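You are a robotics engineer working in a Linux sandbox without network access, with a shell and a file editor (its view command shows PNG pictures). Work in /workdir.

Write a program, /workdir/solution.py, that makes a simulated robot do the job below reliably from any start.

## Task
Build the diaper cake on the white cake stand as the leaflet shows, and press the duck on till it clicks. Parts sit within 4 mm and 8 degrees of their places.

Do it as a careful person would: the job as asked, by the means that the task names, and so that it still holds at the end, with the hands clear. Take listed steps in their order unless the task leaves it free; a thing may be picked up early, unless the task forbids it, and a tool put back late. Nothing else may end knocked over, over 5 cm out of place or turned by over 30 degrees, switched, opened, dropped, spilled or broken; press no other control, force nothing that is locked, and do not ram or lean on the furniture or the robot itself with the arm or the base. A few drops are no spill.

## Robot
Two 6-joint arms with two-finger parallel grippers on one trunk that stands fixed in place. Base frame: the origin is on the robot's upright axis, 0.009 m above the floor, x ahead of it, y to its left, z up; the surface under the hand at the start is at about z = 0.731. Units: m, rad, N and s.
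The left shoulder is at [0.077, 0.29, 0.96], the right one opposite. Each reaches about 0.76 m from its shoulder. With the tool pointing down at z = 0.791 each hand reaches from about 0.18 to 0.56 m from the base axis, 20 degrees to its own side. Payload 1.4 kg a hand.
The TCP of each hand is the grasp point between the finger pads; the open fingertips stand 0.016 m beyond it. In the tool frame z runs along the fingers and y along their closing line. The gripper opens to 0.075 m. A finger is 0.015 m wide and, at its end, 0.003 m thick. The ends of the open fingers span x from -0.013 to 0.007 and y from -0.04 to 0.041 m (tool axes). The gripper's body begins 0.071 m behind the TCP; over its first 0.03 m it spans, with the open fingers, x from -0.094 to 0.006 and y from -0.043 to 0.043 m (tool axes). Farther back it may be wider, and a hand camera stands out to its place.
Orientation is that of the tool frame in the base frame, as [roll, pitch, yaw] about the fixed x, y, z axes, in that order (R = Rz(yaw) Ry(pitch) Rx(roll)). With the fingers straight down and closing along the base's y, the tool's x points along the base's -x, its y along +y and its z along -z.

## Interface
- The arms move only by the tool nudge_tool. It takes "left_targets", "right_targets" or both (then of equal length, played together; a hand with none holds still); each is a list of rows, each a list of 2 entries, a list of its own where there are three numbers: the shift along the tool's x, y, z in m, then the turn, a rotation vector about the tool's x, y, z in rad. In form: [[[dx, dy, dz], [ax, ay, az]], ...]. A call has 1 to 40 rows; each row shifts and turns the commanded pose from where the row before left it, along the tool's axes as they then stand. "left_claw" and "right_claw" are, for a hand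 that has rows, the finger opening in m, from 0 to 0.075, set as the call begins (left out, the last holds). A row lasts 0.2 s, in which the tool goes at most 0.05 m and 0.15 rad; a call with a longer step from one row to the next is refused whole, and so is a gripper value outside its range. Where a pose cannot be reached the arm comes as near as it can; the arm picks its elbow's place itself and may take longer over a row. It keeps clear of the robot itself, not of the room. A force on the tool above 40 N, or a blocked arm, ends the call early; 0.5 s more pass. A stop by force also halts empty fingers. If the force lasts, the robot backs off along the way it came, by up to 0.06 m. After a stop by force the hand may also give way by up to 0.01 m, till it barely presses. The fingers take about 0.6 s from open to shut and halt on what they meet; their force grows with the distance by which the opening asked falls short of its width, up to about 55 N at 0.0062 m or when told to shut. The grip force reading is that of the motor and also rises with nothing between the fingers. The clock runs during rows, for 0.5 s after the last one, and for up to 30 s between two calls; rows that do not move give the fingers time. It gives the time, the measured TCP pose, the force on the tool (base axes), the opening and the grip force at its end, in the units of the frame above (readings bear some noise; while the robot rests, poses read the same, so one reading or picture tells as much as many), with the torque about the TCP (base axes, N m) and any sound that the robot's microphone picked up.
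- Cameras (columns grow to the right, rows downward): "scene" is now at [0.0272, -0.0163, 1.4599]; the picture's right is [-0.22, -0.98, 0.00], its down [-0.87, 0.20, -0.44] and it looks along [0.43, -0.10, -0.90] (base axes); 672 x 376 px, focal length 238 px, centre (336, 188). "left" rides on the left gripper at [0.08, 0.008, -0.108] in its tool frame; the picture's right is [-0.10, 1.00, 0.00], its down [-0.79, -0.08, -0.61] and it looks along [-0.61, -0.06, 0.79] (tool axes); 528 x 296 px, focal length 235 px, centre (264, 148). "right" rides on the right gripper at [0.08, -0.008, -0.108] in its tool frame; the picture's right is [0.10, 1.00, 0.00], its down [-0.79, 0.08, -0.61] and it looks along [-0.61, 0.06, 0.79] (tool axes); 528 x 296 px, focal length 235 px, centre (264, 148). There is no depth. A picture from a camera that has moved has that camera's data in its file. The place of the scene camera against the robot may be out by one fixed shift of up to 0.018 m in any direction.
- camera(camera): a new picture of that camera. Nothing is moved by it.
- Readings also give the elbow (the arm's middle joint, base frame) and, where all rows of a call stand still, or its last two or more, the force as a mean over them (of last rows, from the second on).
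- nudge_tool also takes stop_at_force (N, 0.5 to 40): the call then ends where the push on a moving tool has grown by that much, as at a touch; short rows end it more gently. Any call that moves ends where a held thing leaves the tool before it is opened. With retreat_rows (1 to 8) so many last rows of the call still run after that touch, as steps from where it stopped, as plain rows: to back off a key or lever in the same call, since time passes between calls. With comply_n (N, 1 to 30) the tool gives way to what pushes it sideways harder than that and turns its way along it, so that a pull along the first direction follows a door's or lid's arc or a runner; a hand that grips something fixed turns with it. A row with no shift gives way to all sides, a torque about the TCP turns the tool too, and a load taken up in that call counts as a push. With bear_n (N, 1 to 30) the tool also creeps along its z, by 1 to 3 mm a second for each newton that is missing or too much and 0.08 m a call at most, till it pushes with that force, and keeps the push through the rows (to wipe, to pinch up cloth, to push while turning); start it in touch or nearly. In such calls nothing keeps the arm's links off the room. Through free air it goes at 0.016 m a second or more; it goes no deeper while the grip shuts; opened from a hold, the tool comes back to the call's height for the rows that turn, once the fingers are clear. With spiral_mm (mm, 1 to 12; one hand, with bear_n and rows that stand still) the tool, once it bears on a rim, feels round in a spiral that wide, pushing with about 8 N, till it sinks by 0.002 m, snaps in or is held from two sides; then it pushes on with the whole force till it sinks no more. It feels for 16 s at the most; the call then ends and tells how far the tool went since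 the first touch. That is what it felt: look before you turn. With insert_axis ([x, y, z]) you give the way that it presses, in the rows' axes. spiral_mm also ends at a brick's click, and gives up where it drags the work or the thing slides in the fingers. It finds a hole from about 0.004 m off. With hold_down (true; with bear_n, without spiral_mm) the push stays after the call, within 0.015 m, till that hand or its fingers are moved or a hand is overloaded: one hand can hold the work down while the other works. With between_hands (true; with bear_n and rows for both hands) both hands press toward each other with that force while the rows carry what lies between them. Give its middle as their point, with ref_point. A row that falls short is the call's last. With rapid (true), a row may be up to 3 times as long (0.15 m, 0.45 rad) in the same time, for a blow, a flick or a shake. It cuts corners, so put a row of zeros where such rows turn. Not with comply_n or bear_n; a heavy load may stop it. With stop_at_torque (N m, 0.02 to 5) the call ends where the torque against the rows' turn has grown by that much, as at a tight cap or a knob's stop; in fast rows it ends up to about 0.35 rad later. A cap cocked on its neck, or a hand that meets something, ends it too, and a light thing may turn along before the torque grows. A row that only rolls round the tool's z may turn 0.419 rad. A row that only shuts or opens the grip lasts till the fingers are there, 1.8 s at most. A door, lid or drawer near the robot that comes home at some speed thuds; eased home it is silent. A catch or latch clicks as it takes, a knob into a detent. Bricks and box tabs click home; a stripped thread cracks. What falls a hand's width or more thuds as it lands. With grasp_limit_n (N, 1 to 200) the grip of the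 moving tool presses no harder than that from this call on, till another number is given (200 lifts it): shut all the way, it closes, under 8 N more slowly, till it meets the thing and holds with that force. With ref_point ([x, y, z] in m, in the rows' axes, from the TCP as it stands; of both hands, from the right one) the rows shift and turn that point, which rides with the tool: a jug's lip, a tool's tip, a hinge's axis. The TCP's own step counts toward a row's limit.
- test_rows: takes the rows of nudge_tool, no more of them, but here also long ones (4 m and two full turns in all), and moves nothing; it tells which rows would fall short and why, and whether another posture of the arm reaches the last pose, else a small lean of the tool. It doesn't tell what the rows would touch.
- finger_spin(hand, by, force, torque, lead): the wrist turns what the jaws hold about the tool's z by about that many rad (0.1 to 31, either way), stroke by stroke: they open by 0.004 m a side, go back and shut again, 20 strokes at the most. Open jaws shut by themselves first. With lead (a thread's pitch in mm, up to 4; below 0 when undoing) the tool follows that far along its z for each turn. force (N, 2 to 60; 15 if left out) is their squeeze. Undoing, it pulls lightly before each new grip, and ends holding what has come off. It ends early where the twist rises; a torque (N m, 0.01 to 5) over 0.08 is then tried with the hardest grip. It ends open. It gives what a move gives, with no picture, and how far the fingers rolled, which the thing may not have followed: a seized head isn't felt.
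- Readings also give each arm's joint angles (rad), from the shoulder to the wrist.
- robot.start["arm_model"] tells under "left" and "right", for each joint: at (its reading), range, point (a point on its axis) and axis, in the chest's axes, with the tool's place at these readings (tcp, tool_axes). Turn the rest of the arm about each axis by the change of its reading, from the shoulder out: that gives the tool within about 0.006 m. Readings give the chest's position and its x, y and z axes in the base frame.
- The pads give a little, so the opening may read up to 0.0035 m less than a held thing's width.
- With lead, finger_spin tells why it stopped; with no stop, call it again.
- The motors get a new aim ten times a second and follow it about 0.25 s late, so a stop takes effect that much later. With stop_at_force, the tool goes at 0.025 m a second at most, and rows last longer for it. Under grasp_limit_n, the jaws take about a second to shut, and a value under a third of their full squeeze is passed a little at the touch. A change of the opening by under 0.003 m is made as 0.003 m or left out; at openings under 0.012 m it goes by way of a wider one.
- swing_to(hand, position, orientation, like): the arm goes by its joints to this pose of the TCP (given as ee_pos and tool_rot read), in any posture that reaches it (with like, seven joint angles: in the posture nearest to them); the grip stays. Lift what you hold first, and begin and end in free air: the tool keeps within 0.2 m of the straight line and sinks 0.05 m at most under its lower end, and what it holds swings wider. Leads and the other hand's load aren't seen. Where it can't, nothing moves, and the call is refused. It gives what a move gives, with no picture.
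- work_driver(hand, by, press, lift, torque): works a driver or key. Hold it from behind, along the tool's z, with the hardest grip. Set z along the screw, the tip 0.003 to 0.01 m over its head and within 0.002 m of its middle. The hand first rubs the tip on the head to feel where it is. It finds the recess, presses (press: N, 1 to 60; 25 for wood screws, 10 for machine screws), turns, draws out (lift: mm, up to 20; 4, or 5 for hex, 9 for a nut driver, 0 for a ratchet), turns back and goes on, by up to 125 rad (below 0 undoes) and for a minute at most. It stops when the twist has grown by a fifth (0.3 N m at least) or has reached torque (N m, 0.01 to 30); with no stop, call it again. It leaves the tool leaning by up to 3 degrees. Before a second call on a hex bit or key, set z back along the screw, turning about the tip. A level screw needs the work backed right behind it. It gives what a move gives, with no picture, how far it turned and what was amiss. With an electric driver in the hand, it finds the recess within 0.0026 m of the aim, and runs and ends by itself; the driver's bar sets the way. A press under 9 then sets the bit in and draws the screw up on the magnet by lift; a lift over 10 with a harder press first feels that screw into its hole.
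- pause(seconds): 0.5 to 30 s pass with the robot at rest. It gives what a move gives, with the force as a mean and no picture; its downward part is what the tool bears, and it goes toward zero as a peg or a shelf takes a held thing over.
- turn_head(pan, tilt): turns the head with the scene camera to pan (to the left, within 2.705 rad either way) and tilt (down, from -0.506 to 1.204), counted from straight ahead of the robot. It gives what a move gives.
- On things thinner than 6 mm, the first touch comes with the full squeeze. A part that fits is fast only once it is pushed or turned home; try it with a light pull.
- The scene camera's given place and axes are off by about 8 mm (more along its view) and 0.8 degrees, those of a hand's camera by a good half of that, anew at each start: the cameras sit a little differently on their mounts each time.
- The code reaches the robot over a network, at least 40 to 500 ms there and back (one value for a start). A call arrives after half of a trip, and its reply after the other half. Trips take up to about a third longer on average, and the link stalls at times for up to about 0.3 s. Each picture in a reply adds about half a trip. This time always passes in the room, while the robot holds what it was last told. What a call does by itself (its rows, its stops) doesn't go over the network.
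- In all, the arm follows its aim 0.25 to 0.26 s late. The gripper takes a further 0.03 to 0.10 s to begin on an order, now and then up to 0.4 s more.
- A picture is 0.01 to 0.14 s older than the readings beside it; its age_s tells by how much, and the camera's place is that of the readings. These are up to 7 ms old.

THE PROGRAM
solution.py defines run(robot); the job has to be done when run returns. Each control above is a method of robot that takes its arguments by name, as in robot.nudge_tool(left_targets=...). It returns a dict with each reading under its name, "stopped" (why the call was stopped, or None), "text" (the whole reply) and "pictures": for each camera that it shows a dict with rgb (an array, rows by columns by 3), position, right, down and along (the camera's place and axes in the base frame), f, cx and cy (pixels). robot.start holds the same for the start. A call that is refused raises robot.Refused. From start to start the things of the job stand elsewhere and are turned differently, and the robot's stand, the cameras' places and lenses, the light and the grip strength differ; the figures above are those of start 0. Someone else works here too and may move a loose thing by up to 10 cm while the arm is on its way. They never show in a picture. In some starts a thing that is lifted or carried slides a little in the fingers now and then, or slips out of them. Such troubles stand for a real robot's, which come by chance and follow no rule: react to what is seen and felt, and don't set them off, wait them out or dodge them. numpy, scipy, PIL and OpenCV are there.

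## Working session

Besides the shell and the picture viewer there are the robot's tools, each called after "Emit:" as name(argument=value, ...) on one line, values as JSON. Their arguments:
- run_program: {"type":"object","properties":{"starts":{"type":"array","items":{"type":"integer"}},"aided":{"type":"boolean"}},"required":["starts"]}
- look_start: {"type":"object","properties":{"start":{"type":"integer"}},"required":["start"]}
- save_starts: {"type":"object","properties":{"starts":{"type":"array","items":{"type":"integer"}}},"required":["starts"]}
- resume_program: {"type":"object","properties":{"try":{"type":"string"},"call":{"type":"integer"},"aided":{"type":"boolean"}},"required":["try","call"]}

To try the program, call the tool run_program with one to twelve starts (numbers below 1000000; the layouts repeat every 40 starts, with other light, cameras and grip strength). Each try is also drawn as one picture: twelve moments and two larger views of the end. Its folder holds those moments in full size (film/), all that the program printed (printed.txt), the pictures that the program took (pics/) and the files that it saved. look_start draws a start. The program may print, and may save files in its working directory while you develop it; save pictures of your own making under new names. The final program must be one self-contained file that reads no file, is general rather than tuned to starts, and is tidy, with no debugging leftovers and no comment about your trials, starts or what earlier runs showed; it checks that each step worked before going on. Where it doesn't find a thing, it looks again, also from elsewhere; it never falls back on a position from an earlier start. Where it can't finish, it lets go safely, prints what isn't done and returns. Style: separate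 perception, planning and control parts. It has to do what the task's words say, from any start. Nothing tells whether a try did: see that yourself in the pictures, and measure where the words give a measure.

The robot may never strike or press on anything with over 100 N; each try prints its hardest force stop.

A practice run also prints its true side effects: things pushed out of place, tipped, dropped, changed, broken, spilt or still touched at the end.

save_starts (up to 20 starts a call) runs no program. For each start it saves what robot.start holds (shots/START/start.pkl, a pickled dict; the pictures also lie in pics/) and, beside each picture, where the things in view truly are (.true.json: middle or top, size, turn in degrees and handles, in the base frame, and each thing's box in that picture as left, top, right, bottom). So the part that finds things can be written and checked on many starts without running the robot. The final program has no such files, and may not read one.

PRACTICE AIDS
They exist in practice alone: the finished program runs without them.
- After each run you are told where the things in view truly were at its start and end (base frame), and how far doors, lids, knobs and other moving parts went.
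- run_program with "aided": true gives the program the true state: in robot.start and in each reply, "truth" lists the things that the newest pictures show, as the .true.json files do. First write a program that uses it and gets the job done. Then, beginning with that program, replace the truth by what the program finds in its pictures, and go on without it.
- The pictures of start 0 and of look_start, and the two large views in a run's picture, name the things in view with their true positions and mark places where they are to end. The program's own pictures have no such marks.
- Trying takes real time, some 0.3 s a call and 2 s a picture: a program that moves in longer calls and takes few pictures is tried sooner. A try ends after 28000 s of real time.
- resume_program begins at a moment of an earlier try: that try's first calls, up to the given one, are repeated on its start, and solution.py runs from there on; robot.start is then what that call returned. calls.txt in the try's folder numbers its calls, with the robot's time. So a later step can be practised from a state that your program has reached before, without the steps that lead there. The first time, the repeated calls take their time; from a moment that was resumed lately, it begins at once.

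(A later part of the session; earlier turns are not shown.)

```bash
cd /workdir && ls && wc -l src/*.py && cat src/p0_model.py
```

```text
bowdata.py
build.py
core.py
dbg.py
e1.py
e2.py
e3.py
e4.py
e5.py
e6.py
ed.py
lib1.py
mock.py
mont.py
mounts.pkl
old
ov.py
pics
runs
shots
solution.py
src
src_v1
start0
t_bow.py
t_bow0.py
t_cal.py
t_col.py
t_det.py
t_dg.py
t_dim.py
t_duck.py
t_el.py
t_jam.py
t_k.py
t_p.py
t_plan.py
t_res.py
t_slot.py
tab2.py
tools.py
tr.sh
v
vis1.py
zz.py
  244 src/p0_model.py
  497 src/p1_see.py
  263 src/p2_world.py
  387 src/p3_plan.py
  172 src/p4_control.py
  324 src/p5_job.py
 1887 total
"""Builds the diaper cake: band, seven diaper rolls, tier, four terry rolls, duck.

The file has five parts: models, perception, planning, control and the job itself.
Poses are 4 x 4 matrices in a world frame: the base frame, moved up so that the table top is z = 0.
"""
import functools
import itertools

import cv2
import numpy as np
from scipy import ndimage
from scipy.optimize import least_squares
from scipy.sparse import csgraph
from scipy.spatial.transform import Rotation

# ======================================================================================
# Models: geometry, the arms and the parts
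# ======================================================================================

X, Y, Z = range(3)
DEG = np.pi / 180
SIDES = {'left': 1, 'right': -1}


class Failed(Exception):
    """A step did not work."""


class Slipped(Failed):
    """A part has left the fingers."""


def shift(x=0.0, y=0.0, z=0.0):
    pose = np.zeros(np.broadcast(x, y, z).shape + (4, 4)) + np.eye(4)
    pose[..., 0, 3], pose[..., 1, 3], pose[..., 2, 3] = x, y, z
    return pose


def turn(axis, angle):
    pose = np.zeros(np.shape(angle) + (4, 4)) + np.eye(4)
    i, j = (axis + 1) % 3, (axis + 2) % 3
    pose[..., i, i] = pose[..., j, j] = np.cos(angle)
    pose[..., j, i], pose[..., i, j] = np.sin(angle), -np.sin(angle)
    return pose


def make_pose(position, rotation):
    pose = shift(*position)
    pose[:3, :3] = rotation.as_matrix()
    return pose


def inverse(pose):
    out = pose.copy()
    out[..., :3, :3] = np.swapaxes(pose[..., :3, :3], -1, -2)
    out[..., :3, 3:] = -out[..., :3, :3] @ pose[..., :3, 3:]
    return out


def carry(pose, points):
    """The points (n x 3), given in the pose's frame, in the frame outside it."""
    return points @ np.swapaxes(pose[..., :3, :3], -1, -2) + pose[..., None, :3, 3]


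def displaced(pose, step):
    """The pose shifted by step[:3] and turned about its own origin by step[3:]."""
    out = pose.copy()
    out[:3, :3] = cv2.Rodrigues(np.array(step[3:], float))[0] @ pose[:3, :3]
    out[:3, 3] += step[:3]
    return out


def mirrored(pose):
    """The pose of a symmetric thing as a mirror across y shows it."""
    flip = np.diag([1, -1, 1, 1])
    return flip @ pose @ flip


def rotation_vector(pose):
    return Rotation.from_matrix(pose[..., :3, :3]).as_rotvec()


def length(vectors):
    return np.sqrt(np.sum(np.square(vectors), -1))


def heading(vector):
    return np.arctan2(vector[..., 1], vector[..., 0])


def wrap(angle):
    return (angle + np.pi) % (2 * np.pi) - np.pi


def round_angles(count):
    return np.arange(count) * 2 * np.pi / count


def circle(radius, z, angles):
    return np.stack(np.broadcast_arrays(radius * np.cos(angles), radius * np.sin(angles), z), -1)


def grid(*axes):
    return np.stack(np.meshgrid(*axes, indexing='ij'), -1).reshape(-1, len(axes)).astype(float)


def pointing(yaw, pitch):
    """Tool orientation with a level closing line; pitch swings the fingers from down to ahead."""
    return turn(Z, yaw) @ turn(Y, np.pi - pitch)


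# ---- The arms ----

TABLE_HEIGHT = 0.738  # nominal; the cameras find the true one
JOINT_AXES = (Z, Y, Y, Y, X, Z)
LINKS = shift(*np.array([[.02, 0, 0], [0, 0, .264], [-.06, 0, .245], [0, 0, .074], [0, 0, 0],
                         [.044, 0, .1663]]).T)
JOINT_LOW = np.array([-2.0, -1.5, 0.34, -1.53, -1.5, -2.05])
JOINT_HIGH = np.array([2.0, 2.05, 3.0, 1.53, 1.5, 2.05])
WIDE_OPEN = 0.075


def link_frames(joints):
    """The frames of the six joints and of the tool, from the shoulder."""
    frames, pose = [], np.eye(4)
    for i, axis in enumerate(JOINT_AXES):
        frames.append(pose @ turn(axis, joints[..., i]))
        pose = frames[-1] @ LINKS[i]
    return np.stack(frames + [pose], -3)


def solve_joints(tool):
    """Joint angles for tool poses given from the shoulder; too far a pose gives a straight elbow."""
    wrist = (tool @ inverse(LINKS[5]))[..., :3, 3]
    swing = heading(wrist)
    local = turn(Z, -swing) @ tool
    slope = np.arctan2(local[..., 0, 2], local[..., 2, 2]) % (2 * np.pi)
    out = length(wrist[..., :2]) - LINKS[0, X, 3] - LINKS[3, Z, 3] * np.sin(slope)
    up = wrist[..., 2] - LINKS[3, Z, 3] * np.cos(slope)
    upper, fore = length(LINKS[1:3, :3, 3])
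    bend = np.arccos(np.clip((out ** 2 + up ** 2 - upper ** 2 - fore ** 2) / (2 * upper * fore), -1, 1))
    shoulder = np.arctan2(out, up) - np.arctan2(fore * np.sin(bend), upper + fore * np.cos(bend))
    elbow = bend - np.arctan2(LINKS[2, X, 3], LINKS[2, Z, 3])
    return np.stack([swing, shoulder, elbow, slope - shoulder - elbow,
                     np.arcsin(np.clip(-local[..., 1, 2], -1, 1)),
                     np.arctan2(local[..., 1, 0], local[..., 1, 1])], -1)


def joint_room(joints):
    """How far the nearest joint is from its limit; negative beyond it."""
    return np.minimum(joints - JOINT_LOW, JOINT_HIGH - joints).min(-1)


def ball_row(start, end, radius, count):
    return np.c_[np.linspace(start, end, count), np.full(count, radius)]


def finger_balls():
    """One finger as balls (x, y, z, radius) in the tool frame, with its pad at y = 0."""
    rows = []
    for z in (.0145, .011, .007, .003, -.002, -.007, -.013, -.019, -.026, -.034, -.043, -.053):
        radius = np.interp(z, (-.055, -.046, -.014, .013), (.0233, .0195, .0065, .003)) / 2
        back = np.interp(z, (-.058, -.044, .0134, .016), (-.085, -.0573, -.009, -.005)) + radius
        front = .0072 - radius
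        count = int((front - back) / max(.005, radius)) + 2
        rows.append(ball_row((back, radius, z), (front, radius, z), radius, count))
    corners = [[.004, .0205, -.055, .004], [.0045, .0168, -.046, .0035], [.0045, .0105, -.03, .003]]
    return np.vstack(rows + [corners, ball_row((-.082, .019, -.057), (-.052, .018, -.052), .009, 4)])


FINGER_BALLS = finger_balls()
PALM_BALLS = np.vstack([ball_row((x, -.031, -.075), (x, .031, -.075), .014, 5)
                        for x in np.linspace(-.082, -.006, 6)])
CAMERA_BALLS = np.vstack([ball_row((-.01, 0, -.118), (.07, 0, -.118), .008, 9),
                          ball_row((.087, -.008, -.118), (.087, .008, -.118), .016, 2)])
MOTOR_BALLS = np.vstack([ball_row((-.044, 0, -.11), (-.044, 0, -.185), .034, 4),
                         ball_row((-.086, -.012, -.103), (-.086, .012, -.103), .02, 2)])
LINK_BALLS = {1: ball_row((0, 0, .1), (0, 0, .264), .042, 5),
              2: ball_row((-.06, 0, .01), (-.06, 0, .245), .036, 7),
              3: ball_row((-.065, 0, .02), (-.065, 0, .074), .038, 2)}


def hand_pieces(gap):
    """The hand as groups of balls in the tool frame: two fingers, palm, motor, camera."""
    finger = FINGER_BALLS + [0, gap / 2, 0, 0]
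    return [finger, finger * [1, -1, 1, 1], PALM_BALLS, MOTOR_BALLS, CAMERA_BALLS]


# ---- The parts ----

WOOD, WHITE, BLUE, YELLOW, TAN, VAGUE = range(6)
PLATE_TOP, DISC_TOP, HUB_TOP, DOWEL_TOP, PEG_TOP = 0.014, 0.020, 0.066, 0.197, 0.210
ROLL_RADIUS, ROLL_HEIGHT = 0.021, 0.085
TIER_FLOOR = 0.003


class Kind:
    """A part's shape: tubes (inner radius, outer radius, bottom, top, colour) about its z axis
    and eggs (centre, half axes, tilt about y, colour). VAGUE pieces give no outline."""

    def __init__(self, name, count, tubes, eggs=(), roughness=0.0003, rounding=0.0):
        self.name, self.count, self.tubes = name, count, tubes
        self.roughness, self.rounding = roughness, rounding
        self.eggs = [(shift(*centre) @ turn(Y, tilt), np.array(half), colour)
                     for centre, half, tilt, colour in eggs]
        self.radius = max([tube[1] for tube in tubes] + [abs(c[X]) + h[X] for c, h, _, _ in eggs])
        self.height = max([tube[3] for tube in tubes] + [c[Z] + h[Z] for c, h, _, _ in eggs])
        self.size = np.hypot(self.radius, self.height / 2)

    def distance(self, points):
        """Signed distance from the shape of points given in its frame."""
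        across, up = np.hypot(points[..., X], points[..., Y]), points[..., Z]
        nearest = np.full(up.shape, np.inf)
        for inner, outer, bottom, top, _ in self.tubes:
            a = np.maximum(across - outer, inner - across) if inner else across - outer
            b = np.maximum(up - top, bottom - up)
            nearest = np.minimum(nearest, np.where((a > 0) & (b > 0), np.hypot(a, b), np.maximum(a, b)))
        for frame, half, _ in self.eggs:
            unit = carry(inverse(frame), points) / half + 1e-9
            nearest = np.minimum(nearest, length(unit) * (length(unit) - 1) / length(unit / half))
        return nearest


STAND = Kind('cake stand', 1, [(0, .0999, .001, PLATE_TOP, WHITE), (0, .07, PLATE_TOP, DISC_TOP, WHITE),
                               (0, .0276, DISC_TOP, .0578, TAN), (0, .025, .0578, HUB_TOP, VAGUE),
                               (0, .008, HUB_TOP, DOWEL_TOP, TAN), (0, .0049, DOWEL_TOP, .2087, TAN)])
BAND = Kind('ribbon band', 1, [(.0728, .0757, 0, .0457, WHITE), (.0757, .0759, .0048, .04, BLUE)])
TIER = Kind('cake tier', 1, [(.0085, .0602, .001, TIER_FLOOR, WHITE), (.0538, .0566, TIER_FLOOR, .0433, WHITE),
                             (.0566, .0568, .0079, .0391, BLUE)])
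DIAPER = Kind('diaper roll', 7, [(0, ROLL_RADIUS, 0, .0843, WHITE), (ROLL_RADIUS, .0212, .0398, .0436, TAN)],
              roughness=0.0005, rounding=0.0038)
TERRY = Kind('terry roll', 4, [(0, ROLL_RADIUS, 0, .0843, YELLOW), (ROLL_RADIUS, .0212, .0396, .0439, WHITE)],
             roughness=0.0005, rounding=0.0038)
DUCK = Kind('duck topper', 1, [(0, .016, 0, .016, BLUE)],
            [((0, 0, .0302), (.0268, .0185, .0161), 0, YELLOW), ((.012, 0, .053), (.0131,) * 3, 0, YELLOW),
             ((-.0242, 0, .0391), (.0092, .0056, .0049), .67, YELLOW),
             ((.027, 0, .052), (.007, .0065, .003), 0, VAGUE)])
KINDS = (STAND, BAND, TIER, DUCK, TERRY, DIAPER)
ROLLS, RINGS = (DIAPER, TERRY), (BAND, TIER)
BOW = -90 * DEG  # where a ring has its bow, in its own frame

# How things rest on the table when they are not upright.
DUCK_LYING = shift(0, .029, .026) @ turn(Y, -4.6 * DEG) @ turn(X, 106 * DEG)
ROLL_LYING = shift(-ROLL_HEIGHT / 2, 0, ROLL_RADIUS) @ turn(Y, 90 * DEG)
```

```bash
cd /workdir && cat src/p1_see.py
```

```text
# ======================================================================================
# Perception: one Kalman filter holds the errors of arms and cameras and the parts' poses.
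# Each picture corrects it by how far the parts' outlines lie from where they are expected.
# ======================================================================================

def on_table(spread, yaw=0.0):
    """Uncertainty of a pose that can only slide and turn on its support."""
    return np.array([spread, spread, 0, 0, 0, yaw])


def all_ways(spread, angle):
    return np.repeat([spread, angle], 3)


class Belief:
    """Mean and covariance of all small corrections, in slots of six numbers."""

    def __init__(self):
        self.mean, self.cov = np.zeros(0), np.zeros((0, 0))

    @property
    def state(self):
        return self.mean.copy(), self.cov.copy()

    @state.setter
    def state(self, state):
        self.mean, self.cov = state[0].copy(), state[1].copy()

    def new_slot(self, spread):
        slot = len(self.mean) + np.arange(6)
        self.mean, self.cov = np.pad(self.mean, (0, 6)), np.pad(self.cov, (0, 6))
        self.loosen([slot], spread)
        return slot

    def loosen(self, slots, spread):
        """Allows for one unknown change that all these slots share."""
        for a in slots:
            for b in slots:
                self.cov[a, b] += np.square(spread)

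    def restart(self, slot, spread):
        self.mean[slot] = self.cov[slot] = self.cov[:, slot] = 0
        self.loosen([slot], spread)

    def effect(self, slot, origin, axes=np.eye(3)):
        """The world motion (shift at the world's origin, turn) per unit of each number."""
        motion = np.zeros((6, len(self.mean)))
        motion[:3, slot[:3]] = motion[3:, slot[3:]] = axes
        motion[:3, slot[3:]] = np.cross(origin, axes.T).T
        return motion


class ArmModel:
    """Where an arm truly is, given its readings."""

    def __init__(self, belief, side):
        self.belief, self.side = belief, side
        self.nominal_shoulder = shift(.06, .3 * SIDES[side], .96 - TABLE_HEIGHT)
        self.shoulder_slot = belief.new_slot([.003, .003, .003, .015, .015, 0])
        self.offset_slot = belief.new_slot([.012, .015, .02, .03, .03, .03])
        self.slack_slot = belief.new_slot([.0015, .0007, .0007, .001, .002, .002])
        self.sag_slot = belief.new_slot([0, .006, .006, .01, .01, .01])
        self.tool_slot = belief.new_slot(all_ways(.002, .01))
        self.joints, self.gap = np.zeros(6), WIDE_OPEN
        self.slack = np.zeros(6)  # from -1 to 1: which way each joint moved last
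        self.mount = None  # the hand camera in the tool frame
        self.calibrated = False
        self.setbacks = []  # joint angles at which something went wrong

    @property
    def shoulder(self):
        return displaced(self.nominal_shoulder, self.belief.mean[self.shoulder_slot])

    @property
    def tool_error(self):
        return displaced(np.eye(4), self.belief.mean[self.tool_slot])

    @property
    def tool(self):
        return self.frames(self.joints, self.slack)[6]

    @staticmethod
    def levers(joints):
        """The lever with which the hand's weight turns each joint."""
        frames = link_frames(joints)
        axes = np.stack([frames[..., i, :3, axis] for i, axis in enumerate(JOINT_AXES)], -2)
        arm = carry(frames[..., 6, :, :], np.array([[-.025, 0, -.09]])) - frames[..., :6, :3, 3]
        return axes[..., Y] * arm[..., X] - axes[..., X] * arm[..., Y]

    def joint_errors(self, joints, slack):
        mean = self.belief.mean
        return mean[self.offset_slot] + mean[self.slack_slot] * slack + mean[self.sag_slot] * self.levers(joints)

    def frames(self, joints, slack=0.0):
        frames = self.shoulder @ link_frames(joints + self.joint_errors(joints, slack))
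        frames[..., 6, :, :] = frames[..., 6, :, :] @ self.tool_error
        return frames

    def solve(self, tool, slack=0.0):
        """The readings at which the tool truly has this pose."""
        joints = solve_joints(inverse(self.shoulder) @ tool @ inverse(self.tool_error))
        return joints - self.joint_errors(joints - self.belief.mean[self.offset_slot], slack)

    def effect(self):
        frames = self.frames(self.joints, self.slack)
        motion = (self.belief.effect(self.shoulder_slot, frames[0, :3, 3])
                  + self.belief.effect(self.tool_slot, frames[6, :3, 3], frames[6, :3, :3]))
        axes = frames[range(6), :3, JOINT_AXES]
        per_joint = np.c_[np.cross(frames[:6, :3, 3], axes), axes].T
        motion[:, self.offset_slot] = per_joint
        motion[:, self.slack_slot] = per_joint * self.slack
        motion[:, self.sag_slot] = per_joint * self.levers(self.joints)
        return motion

    def pieces(self, joints=None):
        """Hand and links as groups of balls in the world."""
        frames = self.frames(self.joints, self.slack) if joints is None else self.frames(joints)
        groups = [(6, balls) for balls in hand_pieces(self.gap)] + list(LINK_BALLS.items())
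        return [np.c_[carry(frames[i], balls[:, :3]), balls[:, 3]] for i, balls in groups]


class Part:
    """A part, with its pose in the world or, while held, in the holder's tool frame."""

    def __init__(self, belief, kind):
        self.belief, self.kind = belief, kind
        self.slot = belief.new_slot(np.zeros(6))
        self.anchor = self.pivot = self.holder = None
        self.seat = None  # its place in the cake, while it is there
        self.oriented = kind not in RINGS  # a ring's yaw is known only once its bow is seen
        self.placings = 0

    def lose(self):
        self.anchor = self.holder = self.seat = None
        self.oriented = self.kind not in RINGS

    def put(self, pose, spread=0.0, holder=None):
        self.anchor, self.holder = pose if holder is None else inverse(holder.tool) @ pose, holder
        self.pivot = shift(*pose[:3] @ [0, 0, self.kind.height / 2, 1]) if holder is None else np.eye(4)
        self.belief.restart(self.slot, spread)

    def loosen(self, spread):
        self.belief.loosen([self.slot], spread)

    @property
    def local(self):
        return displaced(self.pivot, self.belief.mean[self.slot]) @ inverse(self.pivot) @ self.anchor

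    @property
    def pose(self):
        return self.local if self.holder is None else self.holder.tool @ self.local

    @property
    def middle(self):
        return self.pose[:3] @ [0, 0, self.kind.height / 2, 1]

    @property
    def doubt(self):
        """How it can have moved unnoticed: between the pads, or on its support."""
        if self.holder:
            return np.array([.006, .0005, .006, .02, .15, .02]) if self.kind is not DUCK else all_ways(.004, .15)
        return on_table(.012, .15 * (self.pose[Z, Z] < .9 or self.kind is DUCK))

    def effect(self):
        if self.holder is None:
            return self.belief.effect(self.slot, self.middle)
        tool = self.holder.tool
        return self.holder.effect() + self.belief.effect(self.slot, tool[:3, 3], tool[:3, :3])


def soft_step(value):
    return 0.5 + 0.5 * np.tanh(value / 2)


def sample(image, pixels):
    pixels = pixels.astype(np.float32)
    return cv2.remap(image, pixels[..., 0], pixels[..., 1], cv2.INTER_LINEAR, borderMode=cv2.BORDER_REPLICATE)


def classify(rgb):
    """How much each pixel looks like wood, white, blue and yellow. The table sets the colour balance."""
    red, green, blue = cv2.split(cv2.GaussianBlur(rgb, (0, 0), .7))
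    warmth, tint = (red - blue) / (red + blue + 10), (green - red) / (green + red + 10)
    table = (abs(warmth - .24) < .12) & (tint < -.05) & (abs(warmth + 2 * tint - .04) < .1) & (red > 70)
    if table.mean() > .03:
        warmth, tint = warmth + .225 - np.median(warmth[table]), tint - .095 - np.median(tint[table])
    warm = soft_step((warmth - tint - .18) / .025)
    cold = soft_step((tint - warmth - .2) / .03) * soft_step((blue - 55) / 6)
    yellow = warm * soft_step((warmth + 2 * tint - .17) / .015)
    white = (1 - warm) * (1 - cold) * soft_step((green - 70) / 8)
    return np.dstack([warm - yellow, white, cold, yellow]).astype(np.float32)


class View:
    """A picture, its camera and how much each pixel looks like each of the parts' colours."""

    def __init__(self, picture, name=None):
        self.name, self.rgb = name, picture['rgb'].astype(np.float32)
        self.size = np.array(self.rgb.shape[1::-1])
        self.focal, self.centre = picture['f'], np.array([picture['cx'] - .5, picture['cy'] - .5])
        axes = Rotation.from_matrix(np.transpose([picture['right'], picture['down'], picture['along']]))
        self.pose = self.told_pose = shift(z=-TABLE_HEIGHT) @ make_pose(picture['position'], axes)
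        self.colours = classify(self.rgb)
        self.hidden = np.zeros(self.rgb.shape[:2], np.uint8)

    @property
    def eye(self):
        return self.pose[:3, 3]

    def depth(self, points):
        return (points - self.eye) @ self.pose[:3, Z]

    def project(self, points):
        local = (points - self.eye) @ self.pose[:3, :3]
        return self.focal * local[..., :2] / np.maximum(local[..., 2:], 1e-3) + self.centre

    def rays(self, pixels):
        return np.c_[(pixels - self.centre) / self.focal, np.ones(len(pixels))] @ self.pose[:3, :3].T

    def index(self, pixels):
        whole = np.clip(np.rint(pixels), 0, self.size - 1).astype(int)
        return whole[..., 1], whole[..., 0]

    def shows(self, pixels):
        return self.hidden[self.index(pixels)] == 0

    def hide(self, pieces):
        """Marks the border, and what the convex groups of balls cover, as not to be used."""
        self.hidden[:] = 1
        self.hidden[4:-4, 4:-4] = 0
        for balls in pieces:
            balls = balls[self.depth(balls[:, :3]) > balls[:, 3] + .01]
            if len(balls):
                sight = balls[:, :3] - self.eye
                across = np.cross(sight[:, None], circle(1, 0, round_angles(12)) @ self.pose[:3, :3].T)
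                rims = balls[:, None, :3] + across * (balls[:, 3:] / length(across))[..., None]
                pixels = np.clip(self.project(rims.reshape(-1, 3)), -9000, 9000).astype(np.int32)
                cv2.fillConvexPoly(self.hidden, cv2.convexHull(pixels), 1)
        self.hidden = cv2.dilate(self.hidden, np.ones((5, 5), np.uint8))


def cast_rays(eye, rays, shapes):
    """Depth and colour of the first of the shapes (kind, pose) that each ray meets."""
    depth, colours = np.full(len(rays), 9.0), np.full(len(rays), WOOD)
    unit = rays / length(rays)[:, None]

    def meet(chosen, entry, met, colour):
        met = met & (entry > 0) & (entry < depth[chosen])
        depth[chosen[met]], colours[chosen[met]] = entry[met], colour

    for kind, pose in shapes:
        middle = pose[:3, 3] + pose[:3, Z] * kind.height / 2 - eye
        chosen = np.flatnonzero(middle @ middle - (unit @ middle) ** 2 < (kind.size + .002) ** 2)
        start, way = (eye - pose[:3, 3]) @ pose[:3, :3], rays[chosen] @ pose[:3, :3] + 1e-12
        flat = way[:, X] ** 2 + way[:, Y] ** 2
        closest = -(way[:, :2] @ start[:2]) / flat
        miss = start[:2] @ start[:2] - closest ** 2 * flat
        for inner, outer, bottom, top, colour in kind.tubes:
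            bore, half = np.sqrt(np.maximum(np.square([[inner], [outer]]) - miss, 0) / flat)
            ends = (np.array([[bottom], [top]]) - start[Z]) / way[:, Z]
            entry = np.maximum(closest - half, ends.min(0))
            entry = np.where(abs(entry - closest) < bore, closest + bore, entry)
            meet(chosen, entry, entry < np.minimum(closest + half, ends.max(0)), colour)
        for frame, half, colour in kind.eggs:
            origin, along = (start - frame[:3, 3]) @ frame[:3, :3] / half, way @ frame[:3, :3] / half
            a, b = np.sum(along ** 2, 1), along @ origin
            root = b * b - a * (origin @ origin - 1)
            meet(chosen, (-b - np.sqrt(abs(root))) / a, root > 0, colour)
    return depth, colours


def outline(kind, eye, spacing):
    """Points and tangents, in the part's frame, of its rims and of its contours from the eye."""
    points, tangents = [], []
    for inner, outer, bottom, top, _ in kind.tubes:
        for radius, z in grid([inner, outer] if inner else [outer], [bottom, top]):
            angles = round_angles(int(2 * np.pi * radius / spacing) + 6)
            points.append(circle(radius, z, angles))
            tangents.append(circle(1, 0, angles + np.pi / 2))
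        if length(eye[:2]) > outer:
            heights = np.linspace(bottom, top, int((top - bottom) / spacing) + 3)[1:-1]
            for sign in (1, -1):
                points.append(circle(outer, heights, heading(eye) + sign * np.arccos(outer / length(eye[:2]))))
                tangents.append(np.tile([0, 0, 1.], (len(heights), 1)))
    for frame, half, _ in kind.eggs:
        toward = (eye - frame[:3, 3]) @ frame[:3, :3] / half
        far = max(length(toward), 1.01)
        plane = np.linalg.svd(toward[None])[2][[1, 2, 0]]
        angles = round_angles(int(2 * np.pi * half.max() / spacing) + 6)
        points.append(carry(frame, (circle(np.sqrt(1 - far ** -2), 0, angles) @ plane + toward / far ** 2) * half))
        tangents.append((circle(1, 0, angles + np.pi / 2) @ plane * half / half.max()) @ frame[:3, :3].T)
    return np.vstack(points), np.vstack(tangents)


class Edges:
    """The edges that a view should show of the shapes, and where it does show them."""

    def __init__(self, view, shapes):
        points, tangents, owner = [], [], []
        for i, (kind, pose) in enumerate(shapes):
            eye = (view.eye - pose[:3, 3]) @ pose[:3, :3]
            spacing = np.clip(3 * length(eye - [0, 0, kind.height / 2]) / view.focal, .002, .006)
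            local, along = outline(kind, eye, spacing)
            points.append(carry(pose, local))
            tangents.append(along @ pose[:3, :3].T)
            owner.append(np.full(len(local), i))
        points, tangents, owner = np.vstack(points), np.vstack(tangents), np.concatenate(owner)
        pixels, depth = view.project(points), view.depth(points)
        along = view.project(points + 1e-4 * tangents) - pixels
        normals = along[:, ::-1] * [1, -1] / (length(along)[:, None] + 1e-12)
        keep = np.flatnonzero((depth > .03) & view.shows(pixels))
        beside = pixels[keep, None] + np.array([[-1.8], [-.08], [.08], [1.8]]) * normals[keep, None]
        met, colours = (a.reshape(-1, 4) for a in cast_rays(view.eye, view.rays(beside.reshape(-1, 2)), shapes))
        clean = (colours[:, 0] == colours[:, 1]) & (colours[:, 2] == colours[:, 3]) & (colours != VAGUE).all(1)
        met, colours = met[:, 1:3], colours[:, 1:3]
        clean &= (abs(met.min(1) - depth[keep]) < .005) & ((colours[:, 0] != colours[:, 1]) | (np.ptp(met, axis=1) > .015))
        keep, colours = keep[clean], np.where(colours == TAN, WOOD, colours)[clean]
        self.view, self.owner, self.points, self.depth = view, owner[keep], points[keep], depth[keep]
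        self.pixels, self.normals, self.colours = pixels[keep], normals[keep], colours
        self.front = met[clean].argmin(1)
        self.bold = colours[:, 0] != colours[:, 1]
        # Seen aslant, a rounded rim lies inside the sharp one.
        facing = self.gradient()[:, :3] / length(self.gradient()[:, :3])[:, None]
        slant = np.arcsin(abs(np.sum(facing * np.array([pose[:3, Z] for _, pose in shapes])[self.owner], 1)).clip(0, 1))
        inset = np.array([kind.rounding for kind, _ in shapes])[self.owner] * (np.sin(slant) + np.cos(slant) - 1)
        self.points += facing * (inset * (2 * self.front - 1) * (np.ptp(met[clean], axis=1) > .015))[:, None]
        self.pixels = view.project(self.points)

    def across(self, image, offsets):
        return sample(image, self.pixels[:, None] + offsets[..., None] * self.normals[:, None])

    def find(self, reach):
        """How far along its normal each edge is seen, in pixels, and whether it is seen at all."""
        rows, widest = np.arange(len(self.pixels)), np.ceil(np.max(reach))
        offsets = np.arange(-widest - 2.5, widest + 2.6, .5)

        def sides(profile, lags):
            return [sum(profile[:, 5 + sign * k:len(offsets) - 5 + sign * k] for k in lags) / len(lags)
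                    for sign in (-1, 1)]

        before, after = sides(self.across(self.view.colours, offsets), (2, 3, 4, 5))
        first, second = self.colours.T
        change = ((before - after)[rows, :, first] + (after - before)[rows, :, second]) / 2
        own = np.where(self.front[:, None] == 0, before[rows, :, first], after[rows, :, second])
        step = length(np.subtract(*sides(self.across(self.view.rgb, offsets), (1, 2, 3))))
        score = change + .5 * own * step / (step + 30) * np.where(self.bold, .4, 1)[:, None]
        relative = offsets[5:-5] / np.reshape(reach, (-1, 1))
        best = np.where(abs(relative) <= 1, score * (1 - .3 * relative ** 2), -1).argmax(1)
        found, fine = offsets[5:-5][best], np.arange(-3, 3.1, .25)
        between = (fine[1:] + fine[:-1]) / 2
        for _ in range(2):
            profile = self.across(self.view.rgb, found[:, None] + fine)
            contrast = profile[:, -9:-4].mean(1) - profile[:, 4:9].mean(1)
            slope = np.maximum(np.einsum('nkc,nc->nk', np.diff(profile, axis=1), contrast), 0)
            weight = slope ** 2 * np.exp(-(between / 2) ** 4)
            found = found + weight @ between / (weight.sum(1) + 1e-9)
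        return found, score[rows, best] > np.where(self.bold, .25, .19)

    def gradient(self):
        """Pixels that each edge moves along its normal per unit of world motion of its part."""
        view = self.view
        slant = np.sum(self.normals * (self.pixels - view.centre), 1) / view.focal
        pull = (view.focal / self.depth)[:, None] * np.c_[self.normals, -slant] @ view.pose[:3, :3].T
        return np.c_[pull, np.cross(self.points, pull)]


def fit_outlines(belief, view, camera, parts, limit):
    """Corrects the belief by one view. camera() gives the camera's pose and its effect matrix.
    Returns, for each part, how many of its edges were expected and the share that was there."""
    prior, spread = belief.mean.copy(), belief.cov
    roughness = np.array([part.kind.roughness for part in parts])
    for narrowing in (1, .7, .45, .25, .12, .05, 0):
        view.pose, camera_effect = camera()
        edges = Edges(view, [(part.kind, part.pose) for part in parts])
        if len(edges.owner) < 5:
            belief.mean = prior
            return {part: (0, 0.0) for part in parts}
        gradient, slopes = edges.gradient(), np.zeros((len(edges.owner), len(prior)))
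        for i in np.unique(edges.owner):
            slopes[edges.owner == i] = gradient[edges.owner == i] @ (parts[i].effect() - camera_effect)
        noise = np.hypot(.3, roughness[edges.owner] * view.focal / edges.depth)
        doubt = narrowing * np.minimum(3 * np.sqrt(abs(np.sum(slopes @ spread * slopes, 1))), limit)
        offsets, seen = edges.find(np.maximum(doubt, 1.5 + 1.5 * noise))
        crowd = 1 + np.bincount(edges.owner, seen)[edges.owner] / 25
        trust = seen * np.where(edges.bold, 1, .5 / (1 + (doubt / 4) ** 2)) / (crowd * (noise ** 2 + (doubt / 8) ** 2))
        before, left = belief.mean, offsets
        for softness in (2, 1.4, 1, 1):
            weight = trust / (1 + (left / (softness * np.maximum(2 * noise, .4 * doubt))) ** 2) ** 2
            weighted = slopes.T * weight
            cov = np.linalg.solve(np.eye(len(prior)) + spread @ (weighted @ slopes), spread)
            belief.mean = prior + cov @ (weighted @ (offsets + slopes @ (before - prior)))
            left = offsets - slopes @ (belief.mean - before)
        if doubt.max() < 2.5:
            break
    belief.cov, view.pose = (cov + cov.T) / 2, camera()[0]
    expected = np.bincount(edges.owner, edges.bold, len(parts))
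    matched = np.bincount(edges.owner, edges.bold & seen & (abs(left) < .6 + 2 * noise), len(parts))
    return {part: (int(n), hits / max(n, 1)) for part, n, hits in zip(parts, expected, matched)}


def presence(view, shape, shapes):
    """The share of the shape that is in sight, its whole area in pixels, and the shares of what is
    in sight that have its colours and that are bare wood."""
    kind, pose = shape
    middle = pose[:3] @ [0, 0, kind.height / 2, 1]
    if view.depth(middle) < .05:
        return 0.0, 0.0, 0.0, 0.0
    steps, step = np.linspace(*np.array([-1.3, 1.3]) * kind.size * view.focal / view.depth(middle), 41, retstep=True)
    pixels = view.project(middle) + grid(steps, steps)
    depth, colours = cast_rays(view.eye, view.rays(pixels), [shape])
    coloured = np.isin(colours, (WHITE, BLUE, YELLOW))
    in_sight = coloured & view.shows(pixels) & (depth <= cast_rays(view.eye, view.rays(pixels), shapes)[0])
    if not in_sight.any():
        return 0.0, 0.0, 0.0, 0.0
    row, column = view.index(pixels[in_sight])
    return (in_sight.sum() / coloured.sum(), coloured.sum() * step ** 2,
            view.colours[row, column, colours[in_sight]].mean(), view.colours[row, column, WOOD].mean())


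BOW_TURNS = round_angles(180)


def bow_evidence(view, shape, shapes):
    """For each turn of a ring, the blue pixels less the others where its bow would stand out from it."""
    kind, pose = shape
    width, height = view.size
    depth, colours = (a.reshape(width, height).T
                      for a in cast_rays(view.eye, view.rays(grid(range(width), range(height))), shapes))
    gain = view.colours @ [-.4, -.4, 1, -.4] * (view.hidden == 0) * ~ndimage.binary_dilation(colours == BLUE)
    radius = kind.tubes[-1][1]
    out, along, up = grid(np.linspace(-.001, .003, 5), np.linspace(-1, 1, 61), np.linspace(-1, 1, 15)).T
    wings = np.c_[radius + out, .33 * radius * along, .0255 + .004 * up * (1 + abs(along))]
    points = carry(pose @ turn(Z, BOW_TURNS + BOW), wings)
    row, column = view.index(view.project(points))
    pixels = np.sort(np.where(view.depth(points) < depth[row, column], row * width + column, 0))
    return np.sum(gain.ravel()[pixels[:, 1:]] * (np.diff(pixels) > 0), 1)


def rough_turn(view, shapes):
    """The turn of the camera, in its own axes, that best lays the outlines on the picture."""
    edges = Edges(view, shapes)
    pixels, normals, (first, second) = edges.pixels[edges.bold], edges.normals[edges.bold], edges.colours[edges.bold].T
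    rays = view.rays(np.r_[pixels - 3 * normals, pixels + 3 * normals]) @ view.pose[:3, :3]
    right, wrong = np.r_[first, second], np.r_[second, first]
    turns = grid(np.arange(-.15, .151, .015), np.arange(-.15, .151, .015), np.arange(-.1, .11, .05))
    scores = []
    for matrix in Rotation.from_rotvec(turns).as_matrix():
        row, column = view.index(view.project(view.eye + rays @ matrix @ view.pose[:3, :3].T))
        scores.append(np.sum((view.colours[row, column, right] - view.colours[row, column, wrong])
                             * (view.hidden[row, column] == 0)))
    return turns[np.argmax(scores)]


FINGER_CONTOUR = np.array([[6.5, 23.3, -55.3], [7.5, 19.5, -46], [7.2, 6.2, -14], [7.1, 1.6, 13],
                           [4.5, .2, 16], [-9, 0, 13.4], [-57.3, 2.3, -43.8]]) / 1000


def finger_contour(gap):
    """Points and tangents of the fingers' contour as the hand's own camera sees it."""
    points, tangents = [], []
    for sign in (1, -1):
        corners = (FINGER_CONTOUR + [0, gap / 2, 0]) * [1, sign, 1]
        for start, end, count in zip(corners, corners[1:], (6, 14, 6, 1, 3, 10)[:6 if gap > .03 else 4]):
            points.append(start + (.05 + .9 * (np.arange(count)[:, None] + .5) / count) * (end - start))
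            tangents.append(np.tile(sign * (end - start), (count, 1)))
    return np.vstack(points), np.vstack(tangents)


def fit_mount(told, shots):
    """The hand camera's true pose in the tool frame, from (view, finger gap) pairs."""
    scale, step = all_ways(.0035, .005), np.zeros(6)
    contours = [finger_contour(gap) for _, gap in shots]

    def project(view, points, at):
        view.pose = displaced(told, at * scale)
        return view.project(points)

    for reach in (24, 14, 8, 5, 3):
        matches = []
        for (view, _), (points, tangents) in zip(shots, contours):
            pixels = project(view, points, step)
            along = project(view, points + 1e-3 * tangents, step) - pixels
            normals = along[:, ::-1] * [-1, 1] / length(along)[:, None]
            offsets = np.arange(-reach - 2, reach + 2.1, .25)
            grey = sample(view.rgb.mean(2), pixels[:, None] + offsets[:, None] * normals[:, None])
            rise = np.maximum(grey[:, 12:-4] - grey[:, 4:-12], 0) * soft_step((85 - grey[:, :-16]) / 10)
            weight = rise ** 2 * (abs(np.arange(rise.shape[1]) - rise.argmax(1)[:, None]) < 8)
            found = pixels + normals * (weight @ offsets[8:-8] / (weight.sum(1) + 1e-9))[:, None]
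            matches.append((view, points, found, normals * (rise.max(1) > 15)[:, None]))

        def misfit(at):
            return np.concatenate([np.sum((project(v, p, at) - f) * n, 1) / .4 for v, p, f, n in matches] + [at])

        step = least_squares(misfit, step, loss='soft_l1', f_scale=max(1, reach / 3)).x
    return displaced(told, step * scale)
```

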